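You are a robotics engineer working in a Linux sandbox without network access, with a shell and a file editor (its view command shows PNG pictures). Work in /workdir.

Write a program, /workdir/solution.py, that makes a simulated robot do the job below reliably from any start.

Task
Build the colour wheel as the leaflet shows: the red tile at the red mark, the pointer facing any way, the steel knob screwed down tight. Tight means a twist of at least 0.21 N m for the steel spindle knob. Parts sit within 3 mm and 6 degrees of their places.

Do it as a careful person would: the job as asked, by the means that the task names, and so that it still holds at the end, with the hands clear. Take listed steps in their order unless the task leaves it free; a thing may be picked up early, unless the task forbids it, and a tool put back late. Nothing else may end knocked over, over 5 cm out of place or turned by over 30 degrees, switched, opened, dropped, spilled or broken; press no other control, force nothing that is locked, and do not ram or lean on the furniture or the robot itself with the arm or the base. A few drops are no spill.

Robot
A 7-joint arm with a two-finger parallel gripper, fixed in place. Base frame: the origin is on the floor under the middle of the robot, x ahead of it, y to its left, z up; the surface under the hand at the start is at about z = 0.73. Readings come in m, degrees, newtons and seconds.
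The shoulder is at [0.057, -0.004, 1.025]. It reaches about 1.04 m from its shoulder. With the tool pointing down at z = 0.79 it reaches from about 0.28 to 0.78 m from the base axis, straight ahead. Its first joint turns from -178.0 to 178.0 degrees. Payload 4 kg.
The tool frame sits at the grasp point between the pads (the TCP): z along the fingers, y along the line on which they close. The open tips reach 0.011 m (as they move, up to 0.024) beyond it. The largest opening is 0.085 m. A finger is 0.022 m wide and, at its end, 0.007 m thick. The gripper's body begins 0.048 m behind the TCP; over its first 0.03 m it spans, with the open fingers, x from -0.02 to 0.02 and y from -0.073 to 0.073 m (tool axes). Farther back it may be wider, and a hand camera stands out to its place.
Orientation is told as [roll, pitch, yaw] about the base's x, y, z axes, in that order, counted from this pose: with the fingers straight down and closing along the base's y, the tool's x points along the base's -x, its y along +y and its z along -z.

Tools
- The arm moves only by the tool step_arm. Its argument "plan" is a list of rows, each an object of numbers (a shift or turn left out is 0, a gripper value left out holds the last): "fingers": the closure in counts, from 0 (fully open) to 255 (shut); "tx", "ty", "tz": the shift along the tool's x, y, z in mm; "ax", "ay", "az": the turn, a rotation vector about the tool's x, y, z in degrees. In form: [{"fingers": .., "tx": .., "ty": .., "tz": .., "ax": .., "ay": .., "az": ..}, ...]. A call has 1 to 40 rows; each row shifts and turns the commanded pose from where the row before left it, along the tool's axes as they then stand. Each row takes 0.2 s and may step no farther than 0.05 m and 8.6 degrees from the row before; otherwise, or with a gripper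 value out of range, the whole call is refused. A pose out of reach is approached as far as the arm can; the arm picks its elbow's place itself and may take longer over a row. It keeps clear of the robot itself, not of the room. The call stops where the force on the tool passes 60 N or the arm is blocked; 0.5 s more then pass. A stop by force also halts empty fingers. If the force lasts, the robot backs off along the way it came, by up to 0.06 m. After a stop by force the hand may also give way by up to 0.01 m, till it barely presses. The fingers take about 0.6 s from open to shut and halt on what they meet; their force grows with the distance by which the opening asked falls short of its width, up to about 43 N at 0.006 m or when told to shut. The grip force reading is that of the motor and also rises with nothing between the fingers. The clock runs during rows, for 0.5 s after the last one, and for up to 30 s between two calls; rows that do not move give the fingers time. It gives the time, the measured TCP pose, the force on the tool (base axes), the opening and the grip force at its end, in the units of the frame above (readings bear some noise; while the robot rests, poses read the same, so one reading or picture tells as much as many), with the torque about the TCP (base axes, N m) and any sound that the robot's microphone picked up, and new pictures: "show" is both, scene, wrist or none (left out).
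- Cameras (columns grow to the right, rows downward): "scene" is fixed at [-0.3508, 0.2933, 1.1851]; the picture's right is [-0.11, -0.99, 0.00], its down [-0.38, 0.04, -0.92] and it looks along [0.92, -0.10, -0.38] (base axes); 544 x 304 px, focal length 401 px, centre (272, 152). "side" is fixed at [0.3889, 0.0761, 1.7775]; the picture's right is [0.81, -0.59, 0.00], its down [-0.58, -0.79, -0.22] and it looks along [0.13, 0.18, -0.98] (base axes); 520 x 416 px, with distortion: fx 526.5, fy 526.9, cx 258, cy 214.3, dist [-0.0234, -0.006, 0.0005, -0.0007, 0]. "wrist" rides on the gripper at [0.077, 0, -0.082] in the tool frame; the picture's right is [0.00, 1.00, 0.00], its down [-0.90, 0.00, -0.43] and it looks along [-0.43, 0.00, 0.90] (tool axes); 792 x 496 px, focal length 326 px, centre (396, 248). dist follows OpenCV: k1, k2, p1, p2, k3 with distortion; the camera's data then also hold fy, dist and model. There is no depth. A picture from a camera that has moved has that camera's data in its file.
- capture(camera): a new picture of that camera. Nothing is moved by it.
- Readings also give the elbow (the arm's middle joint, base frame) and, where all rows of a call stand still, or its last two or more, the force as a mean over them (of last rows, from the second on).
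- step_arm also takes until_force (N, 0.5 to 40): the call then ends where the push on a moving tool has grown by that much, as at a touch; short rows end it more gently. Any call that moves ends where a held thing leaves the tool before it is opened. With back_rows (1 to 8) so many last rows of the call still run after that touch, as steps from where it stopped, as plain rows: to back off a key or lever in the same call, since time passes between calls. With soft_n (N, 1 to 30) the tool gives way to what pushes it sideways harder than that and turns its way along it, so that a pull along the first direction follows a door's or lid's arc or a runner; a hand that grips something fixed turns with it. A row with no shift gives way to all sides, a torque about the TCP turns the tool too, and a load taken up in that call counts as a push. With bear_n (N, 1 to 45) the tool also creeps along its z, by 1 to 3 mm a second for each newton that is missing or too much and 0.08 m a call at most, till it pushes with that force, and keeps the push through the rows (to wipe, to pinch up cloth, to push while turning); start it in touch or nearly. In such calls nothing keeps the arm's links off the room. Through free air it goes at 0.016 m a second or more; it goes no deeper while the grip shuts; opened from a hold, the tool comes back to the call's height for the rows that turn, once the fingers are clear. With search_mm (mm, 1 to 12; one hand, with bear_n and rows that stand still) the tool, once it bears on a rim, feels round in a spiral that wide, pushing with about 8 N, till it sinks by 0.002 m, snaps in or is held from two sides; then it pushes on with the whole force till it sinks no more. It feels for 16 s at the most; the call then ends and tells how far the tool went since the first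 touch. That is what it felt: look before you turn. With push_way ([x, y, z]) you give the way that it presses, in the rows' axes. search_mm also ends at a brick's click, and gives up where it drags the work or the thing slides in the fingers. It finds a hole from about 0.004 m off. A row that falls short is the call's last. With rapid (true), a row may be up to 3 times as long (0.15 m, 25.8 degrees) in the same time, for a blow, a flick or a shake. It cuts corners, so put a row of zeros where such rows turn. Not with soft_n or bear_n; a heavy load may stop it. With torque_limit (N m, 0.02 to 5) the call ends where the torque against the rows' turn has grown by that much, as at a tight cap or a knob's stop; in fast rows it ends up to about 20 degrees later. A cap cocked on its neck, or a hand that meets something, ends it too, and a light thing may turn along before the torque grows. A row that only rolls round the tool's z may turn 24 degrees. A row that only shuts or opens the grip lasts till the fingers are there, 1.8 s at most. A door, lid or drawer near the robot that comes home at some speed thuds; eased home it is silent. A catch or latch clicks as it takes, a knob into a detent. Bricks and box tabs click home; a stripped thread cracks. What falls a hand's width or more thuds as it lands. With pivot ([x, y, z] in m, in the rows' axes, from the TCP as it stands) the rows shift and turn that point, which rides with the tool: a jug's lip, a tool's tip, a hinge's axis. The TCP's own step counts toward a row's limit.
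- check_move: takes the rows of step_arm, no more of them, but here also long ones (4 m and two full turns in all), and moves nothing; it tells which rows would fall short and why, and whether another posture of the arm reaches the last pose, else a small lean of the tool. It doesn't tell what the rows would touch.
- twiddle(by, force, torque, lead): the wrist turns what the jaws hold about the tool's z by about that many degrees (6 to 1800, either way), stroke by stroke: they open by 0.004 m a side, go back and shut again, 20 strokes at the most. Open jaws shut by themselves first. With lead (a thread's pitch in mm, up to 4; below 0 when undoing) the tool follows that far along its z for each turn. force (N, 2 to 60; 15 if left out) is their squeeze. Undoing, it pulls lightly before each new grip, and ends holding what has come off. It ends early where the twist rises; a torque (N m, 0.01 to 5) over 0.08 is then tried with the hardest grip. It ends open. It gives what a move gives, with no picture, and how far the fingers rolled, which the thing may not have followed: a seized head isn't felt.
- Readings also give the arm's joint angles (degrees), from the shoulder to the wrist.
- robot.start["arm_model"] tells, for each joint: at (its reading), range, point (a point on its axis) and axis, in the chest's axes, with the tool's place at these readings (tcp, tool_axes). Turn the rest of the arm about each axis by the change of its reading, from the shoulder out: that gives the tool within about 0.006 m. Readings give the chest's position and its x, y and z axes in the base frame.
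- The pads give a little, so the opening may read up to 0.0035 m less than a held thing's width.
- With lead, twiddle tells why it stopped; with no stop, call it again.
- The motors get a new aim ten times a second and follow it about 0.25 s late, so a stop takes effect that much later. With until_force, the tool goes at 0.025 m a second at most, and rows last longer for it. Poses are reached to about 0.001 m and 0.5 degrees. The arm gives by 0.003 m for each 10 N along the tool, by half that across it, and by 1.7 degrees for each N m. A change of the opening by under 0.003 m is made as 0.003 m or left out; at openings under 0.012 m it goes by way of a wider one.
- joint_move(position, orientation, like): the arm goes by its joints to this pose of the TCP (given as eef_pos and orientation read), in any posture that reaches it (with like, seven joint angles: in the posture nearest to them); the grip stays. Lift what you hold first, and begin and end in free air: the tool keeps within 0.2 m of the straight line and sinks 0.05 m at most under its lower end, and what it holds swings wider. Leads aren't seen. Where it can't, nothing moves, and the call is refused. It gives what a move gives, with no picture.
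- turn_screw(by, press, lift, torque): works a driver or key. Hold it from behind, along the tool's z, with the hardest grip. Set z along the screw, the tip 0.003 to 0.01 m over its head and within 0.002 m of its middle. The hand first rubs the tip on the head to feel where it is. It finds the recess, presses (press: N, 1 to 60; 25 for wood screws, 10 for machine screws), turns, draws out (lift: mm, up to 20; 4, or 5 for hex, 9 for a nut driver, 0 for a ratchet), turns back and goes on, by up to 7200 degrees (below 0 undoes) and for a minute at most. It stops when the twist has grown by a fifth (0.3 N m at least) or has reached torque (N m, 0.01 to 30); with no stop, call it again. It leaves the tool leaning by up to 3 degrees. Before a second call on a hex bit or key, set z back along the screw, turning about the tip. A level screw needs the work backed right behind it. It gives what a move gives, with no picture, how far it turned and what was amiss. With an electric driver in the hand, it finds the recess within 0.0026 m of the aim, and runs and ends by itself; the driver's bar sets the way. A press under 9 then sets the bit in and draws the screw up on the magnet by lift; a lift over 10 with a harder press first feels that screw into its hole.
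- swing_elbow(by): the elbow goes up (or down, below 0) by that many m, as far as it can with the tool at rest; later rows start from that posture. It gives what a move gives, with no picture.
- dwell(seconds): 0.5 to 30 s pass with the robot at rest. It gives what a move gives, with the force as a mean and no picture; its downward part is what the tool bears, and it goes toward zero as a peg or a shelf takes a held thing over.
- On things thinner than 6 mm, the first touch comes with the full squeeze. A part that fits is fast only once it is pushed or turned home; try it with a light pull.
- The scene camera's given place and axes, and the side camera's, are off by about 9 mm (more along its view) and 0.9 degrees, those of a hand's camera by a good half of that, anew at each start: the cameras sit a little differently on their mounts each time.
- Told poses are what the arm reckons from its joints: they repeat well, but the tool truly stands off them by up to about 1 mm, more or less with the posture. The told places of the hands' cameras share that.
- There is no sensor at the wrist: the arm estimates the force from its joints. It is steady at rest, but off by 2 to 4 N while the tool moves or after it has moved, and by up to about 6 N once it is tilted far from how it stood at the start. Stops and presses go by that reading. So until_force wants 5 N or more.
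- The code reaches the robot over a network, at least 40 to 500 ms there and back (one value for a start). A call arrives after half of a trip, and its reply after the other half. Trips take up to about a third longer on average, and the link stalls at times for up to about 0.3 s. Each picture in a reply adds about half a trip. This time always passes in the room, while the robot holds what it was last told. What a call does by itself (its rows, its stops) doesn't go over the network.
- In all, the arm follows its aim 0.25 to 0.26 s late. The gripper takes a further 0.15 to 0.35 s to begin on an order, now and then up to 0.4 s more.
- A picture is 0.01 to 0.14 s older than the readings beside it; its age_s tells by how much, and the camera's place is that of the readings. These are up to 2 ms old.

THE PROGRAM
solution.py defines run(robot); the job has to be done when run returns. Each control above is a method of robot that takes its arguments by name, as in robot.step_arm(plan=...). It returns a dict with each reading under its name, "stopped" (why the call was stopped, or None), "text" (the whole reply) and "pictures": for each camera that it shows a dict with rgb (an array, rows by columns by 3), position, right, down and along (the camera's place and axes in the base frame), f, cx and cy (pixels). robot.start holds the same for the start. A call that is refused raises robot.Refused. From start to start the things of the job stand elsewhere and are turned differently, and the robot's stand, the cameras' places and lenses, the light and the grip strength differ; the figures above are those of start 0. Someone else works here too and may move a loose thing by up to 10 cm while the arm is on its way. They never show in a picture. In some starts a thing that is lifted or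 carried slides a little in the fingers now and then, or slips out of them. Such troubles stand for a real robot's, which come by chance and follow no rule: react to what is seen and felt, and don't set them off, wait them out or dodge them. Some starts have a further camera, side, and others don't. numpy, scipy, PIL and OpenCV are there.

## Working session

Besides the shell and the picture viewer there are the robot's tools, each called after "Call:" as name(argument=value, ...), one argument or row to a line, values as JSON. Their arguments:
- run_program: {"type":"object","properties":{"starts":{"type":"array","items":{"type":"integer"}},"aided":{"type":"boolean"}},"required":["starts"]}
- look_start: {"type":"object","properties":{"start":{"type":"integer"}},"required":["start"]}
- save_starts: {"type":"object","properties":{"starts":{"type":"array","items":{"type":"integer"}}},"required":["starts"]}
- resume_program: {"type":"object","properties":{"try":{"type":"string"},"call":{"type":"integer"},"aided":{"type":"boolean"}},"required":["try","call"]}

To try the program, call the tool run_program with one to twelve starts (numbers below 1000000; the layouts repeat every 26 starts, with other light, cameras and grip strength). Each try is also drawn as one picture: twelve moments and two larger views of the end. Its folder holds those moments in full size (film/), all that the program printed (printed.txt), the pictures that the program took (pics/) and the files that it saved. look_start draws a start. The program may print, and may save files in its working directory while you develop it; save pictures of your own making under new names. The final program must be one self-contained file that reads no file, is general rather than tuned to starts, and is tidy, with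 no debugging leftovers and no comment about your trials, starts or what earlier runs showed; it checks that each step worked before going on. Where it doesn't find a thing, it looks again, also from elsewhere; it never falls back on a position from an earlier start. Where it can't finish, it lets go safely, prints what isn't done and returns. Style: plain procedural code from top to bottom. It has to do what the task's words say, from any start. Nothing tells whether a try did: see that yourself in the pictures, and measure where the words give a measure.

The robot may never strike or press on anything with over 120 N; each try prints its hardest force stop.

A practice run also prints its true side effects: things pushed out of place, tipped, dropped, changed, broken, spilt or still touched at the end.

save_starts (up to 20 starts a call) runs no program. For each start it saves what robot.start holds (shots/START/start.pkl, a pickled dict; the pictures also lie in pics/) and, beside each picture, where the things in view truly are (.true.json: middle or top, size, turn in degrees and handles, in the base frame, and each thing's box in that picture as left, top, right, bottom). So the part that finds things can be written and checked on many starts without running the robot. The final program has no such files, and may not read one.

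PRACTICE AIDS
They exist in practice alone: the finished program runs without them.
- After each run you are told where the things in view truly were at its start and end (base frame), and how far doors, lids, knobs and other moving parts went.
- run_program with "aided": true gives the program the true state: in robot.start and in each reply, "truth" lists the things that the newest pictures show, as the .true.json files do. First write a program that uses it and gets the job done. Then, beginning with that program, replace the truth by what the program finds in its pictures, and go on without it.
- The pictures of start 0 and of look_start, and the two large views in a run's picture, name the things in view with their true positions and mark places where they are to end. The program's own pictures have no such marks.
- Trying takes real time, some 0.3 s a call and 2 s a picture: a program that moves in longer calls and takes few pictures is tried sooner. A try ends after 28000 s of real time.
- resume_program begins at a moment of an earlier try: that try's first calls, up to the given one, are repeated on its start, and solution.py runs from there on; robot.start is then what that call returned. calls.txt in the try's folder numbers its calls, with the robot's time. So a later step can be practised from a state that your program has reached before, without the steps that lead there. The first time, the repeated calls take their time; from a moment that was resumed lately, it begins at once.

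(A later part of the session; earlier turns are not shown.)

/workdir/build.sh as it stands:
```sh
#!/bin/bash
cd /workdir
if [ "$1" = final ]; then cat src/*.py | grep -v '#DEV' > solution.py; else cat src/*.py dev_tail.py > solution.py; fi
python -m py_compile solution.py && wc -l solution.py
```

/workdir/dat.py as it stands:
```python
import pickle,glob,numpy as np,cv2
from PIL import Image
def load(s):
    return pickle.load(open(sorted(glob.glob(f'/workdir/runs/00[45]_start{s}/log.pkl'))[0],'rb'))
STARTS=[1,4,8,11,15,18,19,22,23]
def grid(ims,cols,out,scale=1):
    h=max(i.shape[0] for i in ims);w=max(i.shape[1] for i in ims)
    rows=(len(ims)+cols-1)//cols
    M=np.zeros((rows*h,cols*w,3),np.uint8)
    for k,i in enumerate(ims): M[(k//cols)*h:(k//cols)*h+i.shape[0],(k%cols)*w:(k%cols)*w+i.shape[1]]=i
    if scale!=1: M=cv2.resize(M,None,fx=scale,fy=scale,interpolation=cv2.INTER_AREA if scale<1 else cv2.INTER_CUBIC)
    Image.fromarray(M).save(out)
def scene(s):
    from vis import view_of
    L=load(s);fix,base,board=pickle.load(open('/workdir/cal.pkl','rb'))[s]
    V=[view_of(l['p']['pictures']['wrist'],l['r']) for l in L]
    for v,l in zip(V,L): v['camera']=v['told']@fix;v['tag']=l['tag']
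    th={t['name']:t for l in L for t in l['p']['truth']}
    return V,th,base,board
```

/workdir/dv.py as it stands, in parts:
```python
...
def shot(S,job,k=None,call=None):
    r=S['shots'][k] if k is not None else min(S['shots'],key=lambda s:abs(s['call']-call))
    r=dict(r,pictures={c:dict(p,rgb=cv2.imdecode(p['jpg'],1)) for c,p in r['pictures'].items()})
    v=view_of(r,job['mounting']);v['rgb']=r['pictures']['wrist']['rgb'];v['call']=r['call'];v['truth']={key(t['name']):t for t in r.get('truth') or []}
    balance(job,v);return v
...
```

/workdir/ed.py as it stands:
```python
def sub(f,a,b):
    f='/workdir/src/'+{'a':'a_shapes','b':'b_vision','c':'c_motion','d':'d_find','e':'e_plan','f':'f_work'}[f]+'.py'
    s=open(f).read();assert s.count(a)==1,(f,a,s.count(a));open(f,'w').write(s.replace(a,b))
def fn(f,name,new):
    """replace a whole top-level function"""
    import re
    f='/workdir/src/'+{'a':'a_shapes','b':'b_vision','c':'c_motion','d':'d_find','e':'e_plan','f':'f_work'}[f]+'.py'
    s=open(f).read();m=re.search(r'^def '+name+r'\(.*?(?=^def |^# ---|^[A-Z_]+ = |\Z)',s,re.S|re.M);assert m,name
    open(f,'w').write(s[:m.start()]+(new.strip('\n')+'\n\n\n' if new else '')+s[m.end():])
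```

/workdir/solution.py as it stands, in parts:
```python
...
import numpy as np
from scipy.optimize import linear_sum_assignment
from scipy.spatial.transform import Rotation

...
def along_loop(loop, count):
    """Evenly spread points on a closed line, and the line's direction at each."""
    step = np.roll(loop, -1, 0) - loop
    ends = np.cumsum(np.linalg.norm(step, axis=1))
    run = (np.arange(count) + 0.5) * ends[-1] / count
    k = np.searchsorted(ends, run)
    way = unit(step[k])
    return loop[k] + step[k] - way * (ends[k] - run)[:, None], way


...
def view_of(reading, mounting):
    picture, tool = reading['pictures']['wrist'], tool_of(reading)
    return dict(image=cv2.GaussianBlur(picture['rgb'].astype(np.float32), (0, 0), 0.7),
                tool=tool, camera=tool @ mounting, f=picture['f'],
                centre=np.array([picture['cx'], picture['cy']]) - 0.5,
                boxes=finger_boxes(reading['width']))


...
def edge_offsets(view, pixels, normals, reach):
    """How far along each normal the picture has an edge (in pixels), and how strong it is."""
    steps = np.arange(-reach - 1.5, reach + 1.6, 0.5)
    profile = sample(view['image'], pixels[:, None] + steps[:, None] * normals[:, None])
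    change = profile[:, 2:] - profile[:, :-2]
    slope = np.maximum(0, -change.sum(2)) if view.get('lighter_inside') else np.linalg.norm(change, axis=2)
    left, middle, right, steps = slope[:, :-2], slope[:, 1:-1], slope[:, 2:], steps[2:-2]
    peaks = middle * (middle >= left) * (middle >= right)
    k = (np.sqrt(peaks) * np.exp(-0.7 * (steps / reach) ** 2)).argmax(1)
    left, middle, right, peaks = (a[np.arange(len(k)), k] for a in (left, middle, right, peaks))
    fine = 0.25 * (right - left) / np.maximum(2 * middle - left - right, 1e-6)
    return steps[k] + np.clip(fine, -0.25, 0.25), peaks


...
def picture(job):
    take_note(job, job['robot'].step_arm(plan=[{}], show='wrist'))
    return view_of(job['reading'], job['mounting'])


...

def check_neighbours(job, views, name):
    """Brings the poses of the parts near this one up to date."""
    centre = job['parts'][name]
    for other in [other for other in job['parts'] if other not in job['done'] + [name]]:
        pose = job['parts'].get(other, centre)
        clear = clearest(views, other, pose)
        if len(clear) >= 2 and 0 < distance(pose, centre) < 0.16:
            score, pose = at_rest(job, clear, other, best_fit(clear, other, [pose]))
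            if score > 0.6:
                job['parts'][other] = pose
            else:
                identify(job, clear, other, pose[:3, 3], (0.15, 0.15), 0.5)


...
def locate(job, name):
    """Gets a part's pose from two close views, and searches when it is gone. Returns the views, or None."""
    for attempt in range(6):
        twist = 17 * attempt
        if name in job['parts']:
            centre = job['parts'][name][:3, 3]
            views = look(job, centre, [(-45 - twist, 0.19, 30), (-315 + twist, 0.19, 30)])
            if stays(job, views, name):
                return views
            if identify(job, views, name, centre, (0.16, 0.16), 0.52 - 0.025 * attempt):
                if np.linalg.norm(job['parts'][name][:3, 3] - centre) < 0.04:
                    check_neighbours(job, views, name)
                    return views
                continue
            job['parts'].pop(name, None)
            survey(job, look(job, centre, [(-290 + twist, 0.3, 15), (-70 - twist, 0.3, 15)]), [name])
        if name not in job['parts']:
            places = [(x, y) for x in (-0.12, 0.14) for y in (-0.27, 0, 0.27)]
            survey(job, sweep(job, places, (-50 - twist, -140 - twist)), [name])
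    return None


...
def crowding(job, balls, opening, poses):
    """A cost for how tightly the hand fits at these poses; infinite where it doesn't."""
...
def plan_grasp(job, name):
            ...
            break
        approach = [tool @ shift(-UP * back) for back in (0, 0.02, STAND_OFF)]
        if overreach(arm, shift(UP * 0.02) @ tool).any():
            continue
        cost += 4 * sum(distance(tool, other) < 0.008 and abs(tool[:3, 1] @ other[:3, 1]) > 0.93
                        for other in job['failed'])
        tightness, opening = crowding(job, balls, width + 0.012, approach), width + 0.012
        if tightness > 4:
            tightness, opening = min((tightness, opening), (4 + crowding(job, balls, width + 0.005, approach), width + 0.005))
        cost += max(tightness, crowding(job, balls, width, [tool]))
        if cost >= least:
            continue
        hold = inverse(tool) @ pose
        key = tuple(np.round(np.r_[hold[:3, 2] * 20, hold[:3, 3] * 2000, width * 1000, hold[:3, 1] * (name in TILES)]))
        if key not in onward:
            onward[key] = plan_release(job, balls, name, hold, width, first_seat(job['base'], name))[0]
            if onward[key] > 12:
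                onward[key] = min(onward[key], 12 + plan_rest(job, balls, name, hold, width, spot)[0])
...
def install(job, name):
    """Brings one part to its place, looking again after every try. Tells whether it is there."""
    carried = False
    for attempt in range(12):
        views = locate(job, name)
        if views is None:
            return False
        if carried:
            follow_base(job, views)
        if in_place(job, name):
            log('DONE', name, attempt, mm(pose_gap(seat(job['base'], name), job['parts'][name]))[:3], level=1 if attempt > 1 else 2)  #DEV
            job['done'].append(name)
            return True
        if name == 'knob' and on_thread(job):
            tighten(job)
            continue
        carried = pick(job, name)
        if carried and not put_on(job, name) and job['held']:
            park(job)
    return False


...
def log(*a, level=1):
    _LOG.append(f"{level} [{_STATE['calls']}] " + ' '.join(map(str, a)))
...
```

```bash
cd /workdir && cat > /tmp/e4.py <<'EOF'
from ed import *
sub('d','''                if np.linalg.norm(job['parts'][name][:3, 3] - centre) < 0.04:
                    check_neighbours(job, views, name)
                    return views
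''','''                check_neighbours(job, views, name)
                if name in job['parts'] and np.linalg.norm(job['parts'][name][:3, 3] - centre) < 0.04:
                    return views
''')
sub('e','''            tightness, opening = min((tightness, opening), (4 + crowding(job, balls, width + 0.005, approach), width + 0.005))
''','''            narrow = 4 + crowding(job, balls, width + 0.005, approach), width + 0.005
            tightness, opening = min((tightness, opening), narrow)
''')
EOF
python /tmp/e4.py; python - <<'EOF'
s=open('/workdir/src/f_work.py').read().rstrip('\n')+'\n'
open('/workdir/src/f_work.py','w').write(s)
EOF
./build.sh final; cat > lint.py <<'EOF'
import ast,re,builtins
s=open('solution.py').read();t=ast.parse(s)
top=[n.name for n in t.body if isinstance(n,ast.FunctionDef)]+[x.id for n in t.body if isinstance(n,ast.Assign) for tg in n.targets for x in ast.walk(tg) if isinstance(x,ast.Name)]
loads={n.id for n in ast.walk(t) if isinstance(n,ast.Name) and isinstance(n.ctx,ast.Load)}
print('unused top',[n for n in top if n not in loads]);print('dups',{n for n in top if top.count(n)>1})
for f in t.body:
    if isinstance(f,ast.FunctionDef):
        st={n.id for n in ast.walk(f) if isinstance(n,ast.Name) and isinstance(n.ctx,ast.Store)}|{a.arg for n in ast.walk(f) if isinstance(n,ast.arguments) for a in n.args+([n.kwarg] if n.kwarg else [])}|{n.name for n in ast.walk(f) if isinstance(n,ast.ExceptHandler)}
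        ld={n.id for n in ast.walk(f) if isinstance(n,ast.Name) and isinstance(n.ctx,ast.Load)}
        if st-ld-{'_'}: print(f.name,'unused',st-ld-{'_'})
        und=ld-st-set(top)-set(dir(builtins))-{'np','cv2','Rotation','linear_sum_assignment'}
        if und: print(f.name,'undefined',und)
        if st&set(top): print(f.name,'shadows',st&set(top))
for i,l in enumerate(s.split('\n')):
    if len(l)>120: print('long',i+1,len(l))
    if re.search(r'DEV|_STATE|\blog\(|truth|open\(',l) and 'np.log' not in l: print('dev?',i+1,l)
print('triple blanks',s.count('\n\n\n\n'), 'single before def',len(re.findall(r'[^\n]\n\ndef ',re.sub(r'# ---.*\n\n','\n',s))))
EOF
python lint.py; cat o1.txt; grep -n '#' solution.py
```

```text
1459 solution.py
unused top []
dups set()
along_loop shadows {'run'}
view_of shadows {'picture'}
edge_offsets shadows {'peaks'}
jump unused {None}
install unused {'attempt'}
triple blanks 0 single before def 0
 seen spacer 0.52 [0.624 0.125 0.747] 0 []
== 1 time 34 []
== 013_start0 time 35 []
== 013_start19 time 29 []
 seen white 0.52 [0.571 0.12  0.745] 0 []
== 013_start23 time 32 []
14:# The leaflet's order. Seen from above, the tiles follow clockwise from the red mark.
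18:# Red, green and blue of each surface in even light, where the board's tan is the reference.
26:# How much the light on a surface varies (as a logarithm), and how much glare it tends to show.
41:# ---------------------------------------------------------------- poses
107:# ---------------------------------------------------------------- shapes of the kit and the hand
185:# Boxes (low corner, high corner) in the tool frame: body, camera, bracket and plug.
238:# ---------------------------------------------------------------- fitting shapes to pictures
385:# ---------------------------------------------------------------- finding things in pictures
599:# ---------------------------------------------------------------- where the hand can go
685:# ---------------------------------------------------------------- moving
836:# ---------------------------------------------------------------- getting to know the scene
1096:# ---------------------------------------------------------------- choosing grasps
1224:# ---------------------------------------------------------------- handling the parts
```

```bash
cd /workdir && cat > /tmp/e5.py <<'EOF'
from ed import *
sub('a','''    run = (np.arange(count) + 0.5) * ends[-1] / count
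    k = np.searchsorted(ends, run)
''','''    gone = (np.arange(count) + 0.5) * ends[-1] / count
    k = np.searchsorted(ends, gone)
''')
sub('a',"(ends[k] - run)","(ends[k] - gone)")
sub('b',"picture, tool = reading['pictures']['wrist']","shot, tool = reading['pictures']['wrist']")
sub('b',"picture['rgb']","shot['rgb']")
sub('b',"picture['f']","shot['f']")
sub('b',"[picture['cx'], picture['cy']]","[shot['cx'], shot['cy']]")
sub('b',"    peaks = middle * ","    crests = middle * ")
sub('b',"np.sqrt(peaks)","np.sqrt(crests)")
sub('b',"left, middle, right, peaks = (a[np.arange(len(k)), k] for a in (left, middle, right, peaks))","left, middle, right, crests = (a[np.arange(len(k)), k] for a in (left, middle, right, crests))")
sub('b',"0.25), peaks","0.25), crests")
sub('f',"for attempt in range(12):","for _ in range(12):")
sub('f',"log('DONE', name, attempt,","log('DONE', name, _,")
sub('f',"level=1 if attempt > 1 else 2","level=1 if _ > 1 else 2")
EOF
python /tmp/e5.py; ./build.sh final; python lint.py; cp solution.py final_v1.py; rm -rf runs/00[3-6]_*
```

```text
1459 solution.py
unused top ['run']
dups set()
jump unused {None}
triple blanks 0 single before def 0
```

Call:
run_program(
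  starts=[2000,2001,2002,2003,2004,2005,2006,2007,2008,2009,2010,2011],
)

```text
start 2000: the program ran to its end; ended at 1651 s after 473 calls; force stops 0; side effects: none; picture: runs/018_start2000/film.png
truly, at the start (base frame, m): red wheel tile middle [0.502, 0.523, 0.747], turned 49.0 degrees; orange wheel tile middle [0.788, 0.237, 0.747], turned -138.0 degrees; yellow wheel tile middle [0.488, 0.389, 0.747], turned 47.0 degrees; green wheel tile middle [0.664, 0.016, 0.747], turned -128.0 degrees; teal wheel tile middle [0.913, 0.185, 0.747], turned 104.0 degrees; blue wheel tile middle [0.334, 0.409, 0.747], turned 58.0 degrees; purple wheel tile middle [0.808, 0.086, 0.747], turned -56.0 degrees; pink wheel tile middle [0.561, 0.476, 0.747], turned 9.0 degrees; black tone disc middle [0.428, 0.449, 0.745], turned -45.0 degrees; grey tone disc middle [0.749, 0.138, 0.745], turned 140.0 degrees; white tone disc middle [0.423, 0.281, 0.745], turned -152.0 degrees; brass spacer middle [0.525, 0.1, 0.738], turned -72.0 degrees; wooden pointer middle [0.511, 0.185, 0.75], turned -45.0 degrees; steel spindle knob middle [0.59, 0.103, 0.747], turned -45.0 degrees
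truly, at the end (base frame, m): red wheel tile middle [0.67, 0.345, 0.763], turned -45.0 degrees; orange wheel tile middle [0.69, 0.297, 0.763], turned -90.0 degrees; yellow wheel tile middle [0.67, 0.249, 0.763], turned -135.0 degrees; green wheel tile middle [0.622, 0.229, 0.763], turned 180.0 degrees; teal wheel tile middle [0.574, 0.249, 0.763], turned 135.0 degrees; blue wheel tile middle [0.554, 0.297, 0.763], turned 90.0 degrees; purple wheel tile middle [0.574, 0.346, 0.763], turned 45.0 degrees; pink wheel tile middle [0.622, 0.365, 0.763], turned 0.0 degrees; black tone disc middle [0.623, 0.297, 0.761], turned 174.0 degrees; grey tone disc middle [0.622, 0.297, 0.773], turned -40.0 degrees; white tone disc middle [0.623, 0.297, 0.785], turned 21.0 degrees; brass spacer middle [0.622, 0.298, 0.799], turned 15.0 degrees; wooden pointer middle [0.623, 0.297, 0.811], turned 134.0 degrees; steel spindle knob middle [0.622, 0.297, 0.824], turned -26.0 degrees; colour wheel base middle [0.622, 0.297, 0.786], turned -45.0 degrees; colour wheel board middle [0.601, 0.276, 0.738], turned -45.0 degrees
The colour wheel is built and the knob is tight.

start 2001: the program ran to its end; ended at 1787 s after 485 calls; force stops 0; side effects: none; picture: runs/018_start2001/film.png
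truly, at the start (base frame, m): red wheel tile middle [0.367, 0.531, 0.747], turned 165.0 degrees; orange wheel tile middle [0.631, 0.229, 0.747], turned -140.0 degrees; yellow wheel tile middle [0.374, 0.412, 0.747], turned -40.0 degrees; green wheel tile middle [0.604, 0.026, 0.747], turned -89.0 degrees; teal wheel tile middle [0.729, 0.202, 0.747], turned 133.0 degrees; blue wheel tile middle [0.247, 0.397, 0.747], turned 7.0 degrees; purple wheel tile middle [0.668, 0.138, 0.747], turned 49.0 degrees; pink wheel tile middle [0.476, 0.501, 0.747], turned 60.0 degrees; black tone disc middle [0.287, 0.487, 0.745], turned 102.0 degrees; grey tone disc middle [0.798, 0.259, 0.743], turned 166.0 degrees; white tone disc middle [0.293, 0.306, 0.745], turned 172.0 degrees; brass spacer middle [0.664, 0.056, 0.738], turned -4.0 degrees; wooden pointer middle [0.404, 0.221, 0.75], turned -45.0 degrees; steel spindle knob middle [0.544, 0.167, 0.747], turned 66.0 degrees; colour wheel board middle [0.495, 0.311, 0.738], turned -45.0 degrees; colour wheel base middle [0.516, 0.333, 0.786], turned -45.0 degrees
truly, at the end (base frame, m): red wheel tile middle [0.564, 0.381, 0.763], turned -45.0 degrees; orange wheel tile middle [0.585, 0.333, 0.763], turned -90.0 degrees; yellow wheel tile middle [0.564, 0.285, 0.763], turned -135.0 degrees; green wheel tile middle [0.516, 0.265, 0.763], turned 180.0 degrees; teal wheel tile middle [0.468, 0.285, 0.763], turned 135.0 degrees; blue wheel tile middle [0.448, 0.333, 0.763], turned 90.0 degrees; purple wheel tile middle [0.469, 0.381, 0.763], turned 45.0 degrees; pink wheel tile middle [0.517, 0.401, 0.763], turned 0.0 degrees; black tone disc middle [0.517, 0.332, 0.761], turned -53.0 degrees; grey tone disc middle [0.516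, 0.332, 0.773], turned -81.0 degrees; white tone disc middle [0.516, 0.333, 0.785], turned -129.0 degrees; brass spacer middle [0.516, 0.332, 0.799], turned 113.0 degrees; wooden pointer middle [0.516, 0.333, 0.811], turned 74.0 degrees; steel spindle knob middle [0.516, 0.333, 0.824], turned 123.0 degrees; colour wheel base middle [0.516, 0.333, 0.786], turned -45.0 degrees; colour wheel board middle [0.495, 0.311, 0.738], turned -45.0 degrees
The colour wheel is built and the knob is tight.

start 2002: the program ran to its end; ended at 1691 s after 463 calls; force stops 0; side effects: none; picture: runs/018_start2002/film.png
truly, at the start (base frame, m): red wheel tile middle [0.45, 0.549, 0.747], turned -149.0 degrees; orange wheel tile middle [0.718, 0.237, 0.747], turned -138.0 degrees; yellow wheel tile middle [0.349, 0.344, 0.747], turned -16.0 degrees; green wheel tile middle [0.657, 0.002, 0.747], turned 64.0 degrees; teal wheel tile middle [0.778, 0.177, 0.747], turned 42.0 degrees; blue wheel tile middle [0.223, 0.393, 0.744], turned -70.0 degrees; purple wheel tile middle [0.728, 0.067, 0.747], turned -83.0 degrees; pink wheel tile middle [0.491, 0.463, 0.747], turned -138.0 degrees; black tone disc middle [0.329, 0.445, 0.745], turned 133.0 degrees; grey tone disc middle [0.631, 0.129, 0.745], turned -44.0 degrees; white tone disc middle [0.354, 0.252, 0.745], turned 134.0 degrees; brass spacer middle [0.505, 0.028, 0.738], turned -45.0 degrees; wooden pointer middle [0.44, 0.185, 0.75], turned -45.0 degrees; steel spindle knob middle [0.538, 0.081, 0.747], turned -48.0 degrees; colour wheel board middle [0.53, 0.276, 0.738], turned -45.0 degrees; colour wheel base middle [0.552, 0.297, 0.786], turned -45.0 degrees
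truly, at the end (base frame, m): red wheel tile middle [0.6, 0.345, 0.763], turned -45.0 degrees; orange wheel tile middle [0.62, 0.297, 0.763], turned -90.0 degrees; yellow wheel tile middle [0.6, 0.249, 0.763], turned -135.0 degrees; green wheel tile middle [0.552, 0.229, 0.763], turned 180.0 degrees; teal wheel tile middle [0.504, 0.249, 0.763], turned 135.0 degrees; blue wheel tile middle [0.484, 0.297, 0.763], turned 90.0 degrees; purple wheel tile middle [0.504, 0.345, 0.763], turned 45.0 degrees; pink wheel tile middle [0.551, 0.365, 0.763], turned 0.0 degrees; black tone disc middle [0.552, 0.298, 0.761], turned -20.0 degrees; grey tone disc middle [0.551, 0.297, 0.773], turned -145.0 degrees; white tone disc middle [0.552, 0.297, 0.785], turned -116.0 degrees; brass spacer middle [0.552, 0.297, 0.799], turned -125.0 degrees; wooden pointer middle [0.552, 0.297, 0.811], turned 135.0 degrees; steel spindle knob middle [0.552, 0.297, 0.824], turned -28.0 degrees; colour wheel base middle [0.552, 0.297, 0.786], turned -45.0 degrees; colour wheel board middle [0.53, 0.276, 0.738], turned -45.0 degrees
The colour wheel is built and the knob is tight.

start 2003: the program ran to its end; ended at 1792 s after 493 calls; force stops 0; side effects: none; picture: runs/018_start2003/film.png
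truly, at the start (base frame, m): red wheel tile middle [0.466, 0.488, 0.747], turned 49.0 degrees; orange wheel tile middle [0.753, 0.202, 0.747], turned -138.0 degrees; yellow wheel tile middle [0.452, 0.354, 0.747], turned 47.0 degrees; green wheel tile middle [0.715, -0.016, 0.747], turned -47.0 degrees; teal wheel tile middle [0.813, 0.142, 0.747], turned 42.0 degrees; blue wheel tile middle [0.256, 0.358, 0.744], turned -123.0 degrees; purple wheel tile middle [0.772, 0.046, 0.747], turned 135.0 degrees; pink wheel tile middle [0.527, 0.428, 0.747], turned -138.0 degrees; black tone disc middle [0.378, 0.405, 0.745], turned 95.0 degrees; grey tone disc middle [0.673, -0.069, 0.744], turned 122.0 degrees; white tone disc middle [0.335, 0.221, 0.742], turned 107.0 degrees; brass spacer middle [0.624, 0.125, 0.747], turned -135.0 degrees; wooden pointer middle [0.475, 0.15, 0.75], turned -45.0 degrees; steel spindle knob middle [0.559, 0.045, 0.747], turned -152.0 degrees; colour wheel board middle [0.566, 0.241, 0.738], turned -45.0 degrees; colour wheel base middle [0.587, 0.262, 0.786], turned -45.0 degrees
truly, at the end (base frame, m): red wheel tile middle [0.634, 0.309, 0.763], turned -45.0 degrees; orange wheel tile middle [0.654, 0.262, 0.763], turned -90.0 degrees; yellow wheel tile middle [0.634, 0.213, 0.763], turned -135.0 degrees; green wheel tile middle [0.586, 0.193, 0.763], turned -180.0 degrees; teal wheel tile middle [0.538, 0.213, 0.763], turned 135.0 degrees; blue wheel tile middle [0.519, 0.261, 0.763], turned 90.0 degrees; purple wheel tile middle [0.538, 0.31, 0.763], turned 45.0 degrees; pink wheel tile middle [0.587, 0.33, 0.763], turned 0.0 degrees; black tone disc middle [0.586, 0.261, 0.761], turned -88.0 degrees; grey tone disc middle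 [0.586, 0.261, 0.773], turned 85.0 degrees; white tone disc middle [0.586, 0.261, 0.785], turned -18.0 degrees; brass spacer middle [0.586, 0.262, 0.799], turned -147.0 degrees; wooden pointer middle [0.586, 0.262, 0.811], turned 14.0 degrees; steel spindle knob middle [0.586, 0.261, 0.824], turned -149.0 degrees; colour wheel base middle [0.586, 0.261, 0.786], turned -45.0 degrees; colour wheel board middle [0.566, 0.241, 0.738], turned -45.0 degrees
The colour wheel is built and the knob is tight.

start 2004: the program ran to its end; ended at 1640 s after 462 calls; force stops 0; side effects: none; picture: runs/018_start2004/film.png
truly, at the start (base frame, m): red wheel tile middle [0.454, 0.569, 0.747], turned 125.0 degrees; orange wheel tile middle [0.718, 0.237, 0.747], turned -138.0 degrees; yellow wheel tile middle [0.417, 0.389, 0.747], turned 47.0 degrees; green wheel tile middle [0.578, 0.022, 0.747], turned -50.0 degrees; teal wheel tile middle [0.787, 0.135, 0.747], turned -7.0 degrees; blue wheel tile middle [0.23, 0.395, 0.745], turned -134.0 degrees; purple wheel tile middle [0.73, 0.058, 0.746], turned 126.0 degrees; pink wheel tile middle [0.491, 0.463, 0.747], turned -138.0 degrees; black tone disc middle [0.345, 0.484, 0.745], turned 74.0 degrees; grey tone disc middle [0.635, 0.117, 0.745], turned -171.0 degrees; white tone disc middle [0.334, 0.278, 0.745], turned 23.0 degrees; brass spacer middle [0.489, 0.095, 0.747], turned -20.0 degrees; wooden pointer middle [0.44, 0.185, 0.75], turned -45.0 degrees; steel spindle knob middle [0.537, 0.08, 0.747], turned 110.0 degrees
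truly, at the end (base frame, m): red wheel tile middle [0.599, 0.345, 0.763], turned -45.0 degrees; orange wheel tile middle [0.619, 0.297, 0.763], turned -90.0 degrees; yellow wheel tile middle [0.6, 0.249, 0.763], turned -135.0 degrees; green wheel tile middle [0.551, 0.229, 0.763], turned 180.0 degrees; teal wheel tile middle [0.504, 0.249, 0.763], turned 135.0 degrees; blue wheel tile middle [0.483, 0.297, 0.763], turned 90.0 degrees; purple wheel tile middle [0.504, 0.345, 0.763], turned 45.0 degrees; pink wheel tile middle [0.552, 0.365, 0.763], turned 0.0 degrees; black tone disc middle [0.552, 0.297, 0.761], turned -109.0 degrees; grey tone disc middle [0.551, 0.296, 0.773], turned 32.0 degrees; white tone disc middle [0.551, 0.296, 0.785], turned -134.0 degrees; brass spacer middle [0.551, 0.297, 0.799], turned -111.0 degrees; wooden pointer middle [0.552, 0.297, 0.811], turned 135.0 degrees; steel spindle knob middle [0.552, 0.297, 0.824], turned 96.0 degrees; colour wheel base middle [0.552, 0.297, 0.786], turned -45.0 degrees; colour wheel board middle [0.53, 0.276, 0.738], turned -45.0 degrees
The colour wheel is built and the knob is tight.

start 2005: the program ran to its end; ended at 1675 s after 468 calls; force stops 0; side effects: none; picture: runs/018_start2005/film.png
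truly, at the start (base frame, m): red wheel tile middle [0.439, 0.555, 0.747], turned -23.0 degrees; orange wheel tile middle [0.689, 0.223, 0.747], turned 135.0 degrees; yellow wheel tile middle [0.417, 0.389, 0.747], turned 47.0 degrees; green wheel tile middle [0.648, -0.034, 0.744], turned -13.0 degrees; teal wheel tile middle [0.778, 0.177, 0.747], turned 42.0 degrees; blue wheel tile middle [0.307, 0.372, 0.747], turned 138.0 degrees; purple wheel tile middle [0.704, 0.103, 0.747], turned 49.0 degrees; pink wheel tile middle [0.491, 0.463, 0.747], turned -138.0 degrees; black tone disc middle [0.382, 0.481, 0.745], turned -69.0 degrees; grey tone disc middle [0.643, 0.163, 0.745], turned -45.0 degrees; white tone disc middle [0.274, 0.325, 0.745], turned -138.0 degrees; brass spacer middle [0.827, 0.219, 0.747], turned 77.0 degrees; wooden pointer middle [0.44, 0.185, 0.75], turned -45.0 degrees; steel spindle knob middle [0.52, 0.103, 0.747], turned -45.0 degrees; colour wheel board middle [0.53, 0.276, 0.738], turned -45.0 degrees; colour wheel base middle [0.551, 0.297, 0.786], turned -45.0 degrees
truly, at the end (base frame, m): red wheel tile middle [0.6, 0.345, 0.763], turned -45.0 degrees; orange wheel tile middle [0.62, 0.297, 0.763], turned -90.0 degrees; yellow wheel tile middle [0.6, 0.249, 0.763], turned -135.0 degrees; green wheel tile middle [0.552, 0.229, 0.763], turned -180.0 degrees; teal wheel tile middle [0.504, 0.249, 0.763], turned 135.0 degrees; blue wheel tile middle [0.484, 0.297, 0.763], turned 90.0 degrees; purple wheel tile middle [0.504, 0.345, 0.763], turned 45.0 degrees; pink wheel tile middle [0.552, 0.365, 0.763], turned 0.0 degrees; black tone disc middle [0.552, 0.297, 0.761], turned 111.0 degrees; grey tone disc middle [0.552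, 0.296, 0.773], turned 99.0 degrees; white tone disc middle [0.552, 0.297, 0.785], turned 14.0 degrees; brass spacer middle [0.552, 0.296, 0.799], turned 131.0 degrees; wooden pointer middle [0.552, 0.297, 0.811], turned 104.0 degrees; steel spindle knob middle [0.552, 0.297, 0.824], turned 34.0 degrees; colour wheel base middle [0.552, 0.297, 0.786], turned -45.0 degrees; colour wheel board middle [0.53, 0.276, 0.738], turned -45.0 degrees
The colour wheel is built and the knob is tight.

start 2006: the program ran to its end; ended at 1612 s after 447 calls; force stops 0; side effects: none; picture: runs/018_start2006/film.png
truly, at the start (base frame, m): red wheel tile middle [0.556, 0.519, 0.747], turned 148.0 degrees; orange wheel tile middle [0.806, 0.184, 0.747], turned 0.0 degrees; yellow wheel tile middle [0.499, 0.337, 0.747], turned -15.0 degrees; green wheel tile middle [0.757, -0.029, 0.747], turned 86.0 degrees; teal wheel tile middle [0.937, 0.162, 0.747], turned 9.0 degrees; blue wheel tile middle [0.33, 0.348, 0.747], turned 34.0 degrees; purple wheel tile middle [0.81, 0.067, 0.747], turned 49.0 degrees; pink wheel tile middle [0.557, 0.422, 0.747], turned -38.0 degrees; black tone disc middle [0.418, 0.43, 0.745], turned 120.0 degrees; grey tone disc middle [0.749, 0.128, 0.745], turned -45.0 degrees; white tone disc middle [0.471, 0.221, 0.745], turned 84.0 degrees; brass spacer middle [0.628, 0.026, 0.747], turned -166.0 degrees; wooden pointer middle [0.546, 0.15, 0.75], turned -45.0 degrees; steel spindle knob middle [0.653, 0.059, 0.747], turned 40.0 degrees
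truly, at the end (base frame, m): red wheel tile middle [0.705, 0.31, 0.763], turned -45.0 degrees; orange wheel tile middle [0.725, 0.262, 0.763], turned -90.0 degrees; yellow wheel tile middle [0.706, 0.214, 0.763], turned -136.0 degrees; green wheel tile middle [0.657, 0.194, 0.763], turned -180.0 degrees; teal wheel tile middle [0.609, 0.214, 0.763], turned 135.0 degrees; blue wheel tile middle [0.59, 0.262, 0.763], turned 90.0 degrees; purple wheel tile middle [0.609, 0.31, 0.763], turned 45.0 degrees; pink wheel tile middle [0.657, 0.33, 0.763], turned 0.0 degrees; black tone disc middle [0.657, 0.262, 0.761], turned -68.0 degrees; grey tone disc middle [0.658, 0.263, 0.773], turned 103.0 degrees; white tone disc middle [0.657, 0.262, 0.785], turned -148.0 degrees; brass spacer middle [0.657, 0.262, 0.799], turned -70.0 degrees; wooden pointer middle [0.658, 0.262, 0.811], turned 135.0 degrees; steel spindle knob middle [0.658, 0.262, 0.824], turned 6.0 degrees; colour wheel base middle [0.658, 0.262, 0.786], turned -45.0 degrees; colour wheel board middle [0.636, 0.241, 0.738], turned -45.0 degrees
The colour wheel is built and the knob is tight.

start 2007: the program ran to its end; ended at 1628 s after 454 calls; force stops 0; side effects: none; picture: runs/018_start2007/film.png
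truly, at the start (base frame, m): red wheel tile middle [0.36, 0.523, 0.747], turned 49.0 degrees; orange wheel tile middle [0.647, 0.237, 0.747], turned -138.0 degrees; yellow wheel tile middle [0.343, 0.41, 0.747], turned 73.0 degrees; green wheel tile middle [0.573, 0.004, 0.747], turned 165.0 degrees; teal wheel tile middle [0.716, 0.159, 0.747], turned 137.0 degrees; blue wheel tile middle [0.184, 0.325, 0.747], turned 86.0 degrees; purple wheel tile middle [0.644, 0.127, 0.747], turned 132.0 degrees; pink wheel tile middle [0.45, 0.492, 0.747], turned -162.0 degrees; black tone disc middle [0.259, 0.243, 0.745], turned 162.0 degrees; grey tone disc middle [0.437, 0.082, 0.745], turned 17.0 degrees; white tone disc middle [0.349, 0.14, 0.743], turned 21.0 degrees; brass spacer middle [0.638, 0.048, 0.747], turned 95.0 degrees; wooden pointer middle [0.369, 0.185, 0.75], turned -45.0 degrees; steel spindle knob middle [0.494, 0.121, 0.747], turned 97.0 degrees; colour wheel base middle [0.481, 0.297, 0.786], turned -45.0 degrees; colour wheel board middle [0.46, 0.276, 0.738], turned -45.0 degrees
truly, at the end (base frame, m): red wheel tile middle [0.529, 0.345, 0.763], turned -45.0 degrees; orange wheel tile middle [0.549, 0.297, 0.763], turned -90.0 degrees; yellow wheel tile middle [0.529, 0.249, 0.763], turned -135.0 degrees; green wheel tile middle [0.48, 0.229, 0.763], turned -180.0 degrees; teal wheel tile middle [0.433, 0.25, 0.763], turned 135.0 degrees; blue wheel tile middle [0.413, 0.297, 0.763], turned 90.0 degrees; purple wheel tile middle [0.433, 0.346, 0.763], turned 45.0 degrees; pink wheel tile middle [0.481, 0.365, 0.763], turned 0.0 degrees; black tone disc middle [0.481, 0.297, 0.761], turned -18.0 degrees; grey tone disc middle [0.481,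 0.298, 0.773], turned -164.0 degrees; white tone disc middle [0.48, 0.297, 0.785], turned 78.0 degrees; brass spacer middle [0.481, 0.297, 0.799], turned 156.0 degrees; wooden pointer middle [0.48, 0.296, 0.811], turned 14.0 degrees; steel spindle knob middle [0.481, 0.297, 0.824], turned 63.0 degrees; colour wheel base middle [0.481, 0.297, 0.786], turned -45.0 degrees; colour wheel board middle [0.46, 0.276, 0.738], turned -45.0 degrees
The colour wheel is built and the knob is tight.

start 2008: the program ran to its end; ended at 1717 s after 469 calls; force stops 0; side effects: none; picture: runs/018_start2008/film.png
truly, at the start (base frame, m): red wheel tile middle [0.396, 0.488, 0.747], turned 49.0 degrees; orange wheel tile middle [0.703, 0.223, 0.747], turned 147.0 degrees; yellow wheel tile middle [0.337, 0.306, 0.747], turned -61.0 degrees; green wheel tile middle [0.53, -0.016, 0.747], turned 40.0 degrees; teal wheel tile middle [0.746, 0.114, 0.747], turned -62.0 degrees; blue wheel tile middle [0.196, 0.352, 0.747], turned -64.0 degrees; purple wheel tile middle [0.657, 0.055, 0.747], turned -5.0 degrees; pink wheel tile middle [0.456, 0.428, 0.747], turned -138.0 degrees; black tone disc middle [0.359, 0.399, 0.745], turned -21.0 degrees; grey tone disc middle [0.587, 0.111, 0.745], turned 102.0 degrees; white tone disc middle [0.272, 0.216, 0.743], turned 103.0 degrees; brass spacer middle [0.8, 0.188, 0.738], turned 156.0 degrees; wooden pointer middle [0.404, 0.15, 0.75], turned -45.0 degrees; steel spindle knob middle [0.504, 0.06, 0.747], turned 179.0 degrees
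truly, at the end (base frame, m): red wheel tile middle [0.565, 0.31, 0.763], turned -45.0 degrees; orange wheel tile middle [0.584, 0.262, 0.763], turned -90.0 degrees; yellow wheel tile middle [0.564, 0.213, 0.763], turned -135.0 degrees; green wheel tile middle [0.516, 0.194, 0.763], turned 180.0 degrees; teal wheel tile middle [0.469, 0.214, 0.763], turned 135.0 degrees; blue wheel tile middle [0.448, 0.262, 0.763], turned 90.0 degrees; purple wheel tile middle [0.468, 0.31, 0.763], turned 45.0 degrees; pink wheel tile middle [0.516, 0.33, 0.763], turned 0.0 degrees; black tone disc middle [0.516, 0.262, 0.761], turned 102.0 degrees; grey tone disc middle [0.516, 0.262, 0.773], turned -146.0 degrees; white tone disc middle [0.516, 0.261, 0.785], turned 160.0 degrees; brass spacer middle [0.516, 0.261, 0.799], turned -150.0 degrees; wooden pointer middle [0.516, 0.261, 0.811], turned 104.0 degrees; steel spindle knob middle [0.516, 0.262, 0.824], turned -176.0 degrees; colour wheel base middle [0.516, 0.262, 0.786], turned -45.0 degrees; colour wheel board middle [0.495, 0.241, 0.738], turned -45.0 degrees
The colour wheel is built and the knob is tight.

start 2009: the program ran to its end; ended at 1683 s after 468 calls; force stops 0; side effects: none; picture: runs/018_start2009/film.png
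truly, at the start (base frame, m): red wheel tile middle [0.322, 0.569, 0.747], turned 158.0 degrees; orange wheel tile middle [0.633, 0.282, 0.747], turned 146.0 degrees; yellow wheel tile middle [0.288, 0.426, 0.747], turned 50.0 degrees; green wheel tile middle [0.547, 0.063, 0.747], turned -90.0 degrees; teal wheel tile middle [0.672, 0.212, 0.747], turned 42.0 degrees; blue wheel tile middle [0.129, 0.407, 0.747], turned 99.0 degrees; purple wheel tile middle [0.597, 0.138, 0.747], turned 49.0 degrees; pink wheel tile middle [0.385, 0.499, 0.747], turned -138.0 degrees; black tone disc middle [0.263, 0.504, 0.745], turned 50.0 degrees; grey tone disc middle [0.567, 0.207, 0.745], turned -72.0 degrees; white tone disc middle [0.247, 0.31, 0.745], turned 53.0 degrees; brass spacer middle [0.516, 0.159, 0.747], turned 47.0 degrees; wooden pointer middle [0.334, 0.221, 0.75], turned -45.0 degrees; steel spindle knob middle [0.435, 0.142, 0.747], turned -80.0 degrees
truly, at the end (base frame, m): red wheel tile middle [0.494, 0.38, 0.763], turned -45.0 degrees; orange wheel tile middle [0.514, 0.333, 0.763], turned -90.0 degrees; yellow wheel tile middle [0.493, 0.285, 0.763], turned -135.0 degrees; green wheel tile middle [0.445, 0.264, 0.763], turned 180.0 degrees; teal wheel tile middle [0.398, 0.284, 0.763], turned 135.0 degrees; blue wheel tile middle [0.378, 0.333, 0.763], turned 90.0 degrees; purple wheel tile middle [0.398, 0.381, 0.763], turned 45.0 degrees; pink wheel tile middle [0.446, 0.4, 0.763], turned 0.0 degrees; black tone disc middle [0.445, 0.332, 0.761], turned -99.0 degrees; grey tone disc middle [0.445, 0.333, 0.773], turned -45.0 degrees; white tone disc middle [0.445, 0.333, 0.785], turned 84.0 degrees; brass spacer middle [0.446, 0.333, 0.799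], turned 82.0 degrees; wooden pointer middle [0.446, 0.332, 0.811], turned -15.0 degrees; steel spindle knob middle [0.445, 0.333, 0.824], turned -54.0 degrees; colour wheel base middle [0.445, 0.333, 0.786], turned -45.0 degrees; colour wheel board middle [0.424, 0.311, 0.738], turned -45.0 degrees
The colour wheel is built and the knob is tight.

start 2010: the program ran to its end; ended at 1767 s after 481 calls; force stops 0; side effects: none; picture: runs/018_start2010/film.png
truly, at the start (base frame, m): red wheel tile middle [0.417, 0.511, 0.747], turned -76.0 degrees; orange wheel tile middle [0.742, 0.26, 0.747], turned 162.0 degrees; yellow wheel tile middle [0.417, 0.389, 0.747], turned 47.0 degrees; green wheel tile middle [0.612, -0.036, 0.747], turned 171.0 degrees; teal wheel tile middle [0.85, 0.174, 0.745], turned -175.0 degrees; blue wheel tile middle [0.257, 0.405, 0.747], turned 36.0 degrees; purple wheel tile middle [0.728, 0.081, 0.747], turned -64.0 degrees; pink wheel tile middle [0.491, 0.463, 0.747], turned -138.0 degrees; black tone disc middle [0.357, 0.449, 0.745], turned -45.0 degrees; grey tone disc middle [0.412, 0.144, 0.743], turned 35.0 degrees; white tone disc middle [0.379, 0.325, 0.745], turned 19.0 degrees; brass spacer middle [0.68, 0.145, 0.747], turned -116.0 degrees; wooden pointer middle [0.44, 0.185, 0.75], turned -45.0 degrees; steel spindle knob middle [0.499, 0.052, 0.74], turned 171.0 degrees; colour wheel board middle [0.53, 0.276, 0.738], turned -45.0 degrees; colour wheel base middle [0.552, 0.297, 0.786], turned -45.0 degrees
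truly, at the end (base frame, m): red wheel tile middle [0.6, 0.345, 0.763], turned -45.0 degrees; orange wheel tile middle [0.619, 0.297, 0.763], turned -90.0 degrees; yellow wheel tile middle [0.6, 0.249, 0.763], turned -135.0 degrees; green wheel tile middle [0.552, 0.229, 0.763], turned 179.0 degrees; teal wheel tile middle [0.503, 0.249, 0.763], turned 135.0 degrees; blue wheel tile middle [0.484, 0.297, 0.763], turned 90.0 degrees; purple wheel tile middle [0.504, 0.345, 0.763], turned 45.0 degrees; pink wheel tile middle [0.552, 0.365, 0.763], turned 0.0 degrees; black tone disc middle [0.552, 0.297, 0.761], turned 71.0 degrees; grey tone disc middle [0.552, 0.297, 0.773], turned 2.0 degrees; white tone disc middle [0.552, 0.297, 0.785], turned -18.0 degrees; brass spacer middle [0.551, 0.297, 0.799], turned -134.0 degrees; wooden pointer middle [0.551, 0.297, 0.811], turned -75.0 degrees; steel spindle knob middle [0.552, 0.297, 0.824], turned 154.0 degrees; colour wheel base middle [0.552, 0.297, 0.786], turned -45.0 degrees; colour wheel board middle [0.53, 0.276, 0.738], turned -45.0 degrees
The blue part has slipped out of the fingers.
The colour wheel is built and the knob is tight.

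start 2011: the program ran to its end; ended at 1761 s after 480 calls; force stops 0; side effects: none; picture: runs/018_start2011/film.png
truly, at the start (base frame, m): red wheel tile middle [0.477, 0.52, 0.747], turned 47.0 degrees; orange wheel tile middle [0.742, 0.19, 0.747], turned -51.0 degrees; yellow wheel tile middle [0.453, 0.354, 0.747], turned 47.0 degrees; green wheel tile middle [0.622, -0.039, 0.747], turned -175.0 degrees; teal wheel tile middle [0.85, 0.14, 0.747], turned -164.0 degrees; blue wheel tile middle [0.282, 0.33, 0.747], turned -122.0 degrees; purple wheel tile middle [0.689, 0.028, 0.747], turned -142.0 degrees; pink wheel tile middle [0.538, 0.484, 0.747], turned 57.0 degrees; black tone disc middle [0.34, 0.43, 0.744], turned 149.0 degrees; grey tone disc middle [0.651, 0.124, 0.745], turned 119.0 degrees; white tone disc middle [0.376, 0.216, 0.745], turned 107.0 degrees; brass spacer middle [0.786, 0.239, 0.747], turned -110.0 degrees; wooden pointer middle [0.475, 0.15, 0.75], turned -45.0 degrees; steel spindle knob middle [0.55, 0.049, 0.747], turned 9.0 degrees; colour wheel base middle [0.587, 0.262, 0.786], turned -45.0 degrees; colour wheel board middle [0.566, 0.24, 0.738], turned -45.0 degrees
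truly, at the end (base frame, m): red wheel tile middle [0.635, 0.309, 0.763], turned -45.0 degrees; orange wheel tile middle [0.655, 0.262, 0.763], turned -90.0 degrees; yellow wheel tile middle [0.635, 0.214, 0.763], turned -135.0 degrees; green wheel tile middle [0.587, 0.193, 0.763], turned 180.0 degrees; teal wheel tile middle [0.539, 0.214, 0.763], turned 135.0 degrees; blue wheel tile middle [0.519, 0.261, 0.763], turned 90.0 degrees; purple wheel tile middle [0.539, 0.31, 0.763], turned 45.0 degrees; pink wheel tile middle [0.587, 0.329, 0.763], turned 0.0 degrees; black tone disc middle [0.587, 0.262, 0.761], turned -61.0 degrees; grey tone disc middle [0.587, 0.262, 0.773], turned -96.0 degrees; white tone disc middle [0.587, 0.262, 0.785], turned -99.0 degrees; brass spacer middle [0.588, 0.261, 0.799], turned -147.0 degrees; wooden pointer middle [0.587, 0.262, 0.811], turned -76.0 degrees; steel spindle knob middle [0.587, 0.262, 0.824], turned -28.0 degrees; colour wheel base middle [0.587, 0.262, 0.786], turned -45.0 degrees; colour wheel board middle [0.566, 0.24, 0.738], turned -45.0 degrees
The purple part has slipped out of the fingers.
The colour wheel is built and the knob is tight.
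```

View /workdir/runs/018_start2010/film.png

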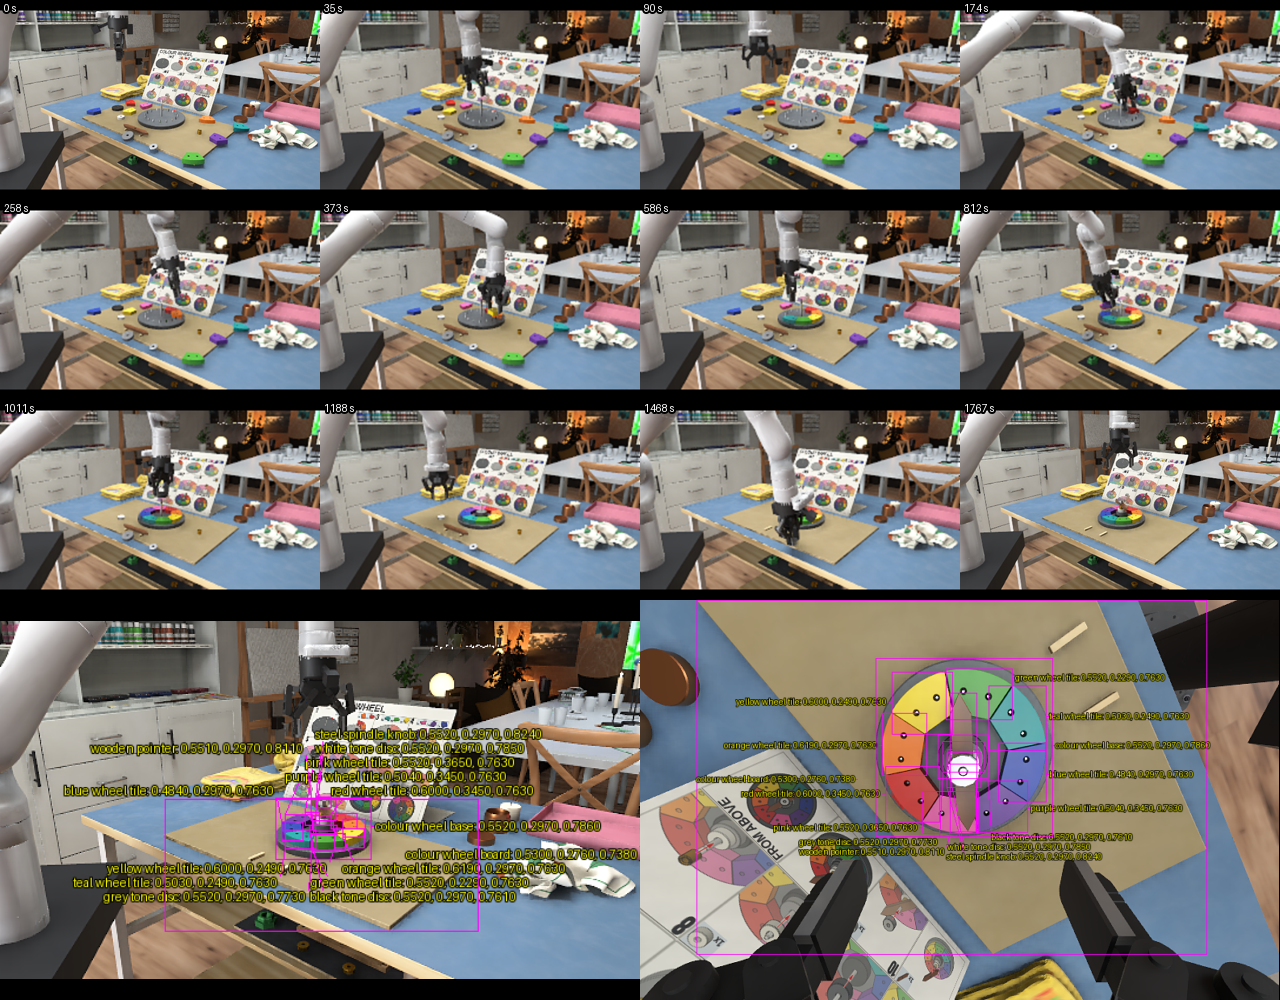

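```bash
cd /workdir && cat runs/018_start2010/pics/$(ls runs/018_start2010/pics | grep json | tail -1); ls runs/018_start2010/pics | head -20; cat > t61.py <<'EOF'
import glob,json,cv2,numpy as np
from dat import grid
ims=[]
for d in sorted(glob.glob('runs/018_*')):
    fs=sorted(glob.glob(d+'/pics/*wrist.png'))
    ims.append(cv2.putText(cv2.resize(cv2.imread(fs[-1]),None,fx=.62,fy=.62,interpolation=cv2.INTER_AREA),d[-4:],(4,16),0,.6,(0,0,255),2))
cv2.imwrite('v/end018.png',np.vstack([np.hstack(ims[i:i+3]) for i in range(0,12,3)]))
EOF
python t61.py
```

```text
{"position": [0.5615, 0.25, 1.021], "right": [-0.981, -0.194, -0.0059], "down": [-0.1857, 0.9301, 0.3169], "along": [-0.056, 0.3119, -0.9485], "f": 325.9, "cx": 396.0, "cy": 248.0, "age_s": 0.039}000_scene.json
000_scene.png
000_side.json
000_side.png
000_wrist.json
000_wrist.png
002_wrist.json
002_wrist.png
005_wrist.json
005_wrist.png
008_wrist.json
008_wrist.png
011_wrist.json
011_wrist.png
014_wrist.json
014_wrist.png
016_wrist.json
016_wrist.png
020_wrist.json
020_wrist.png
```

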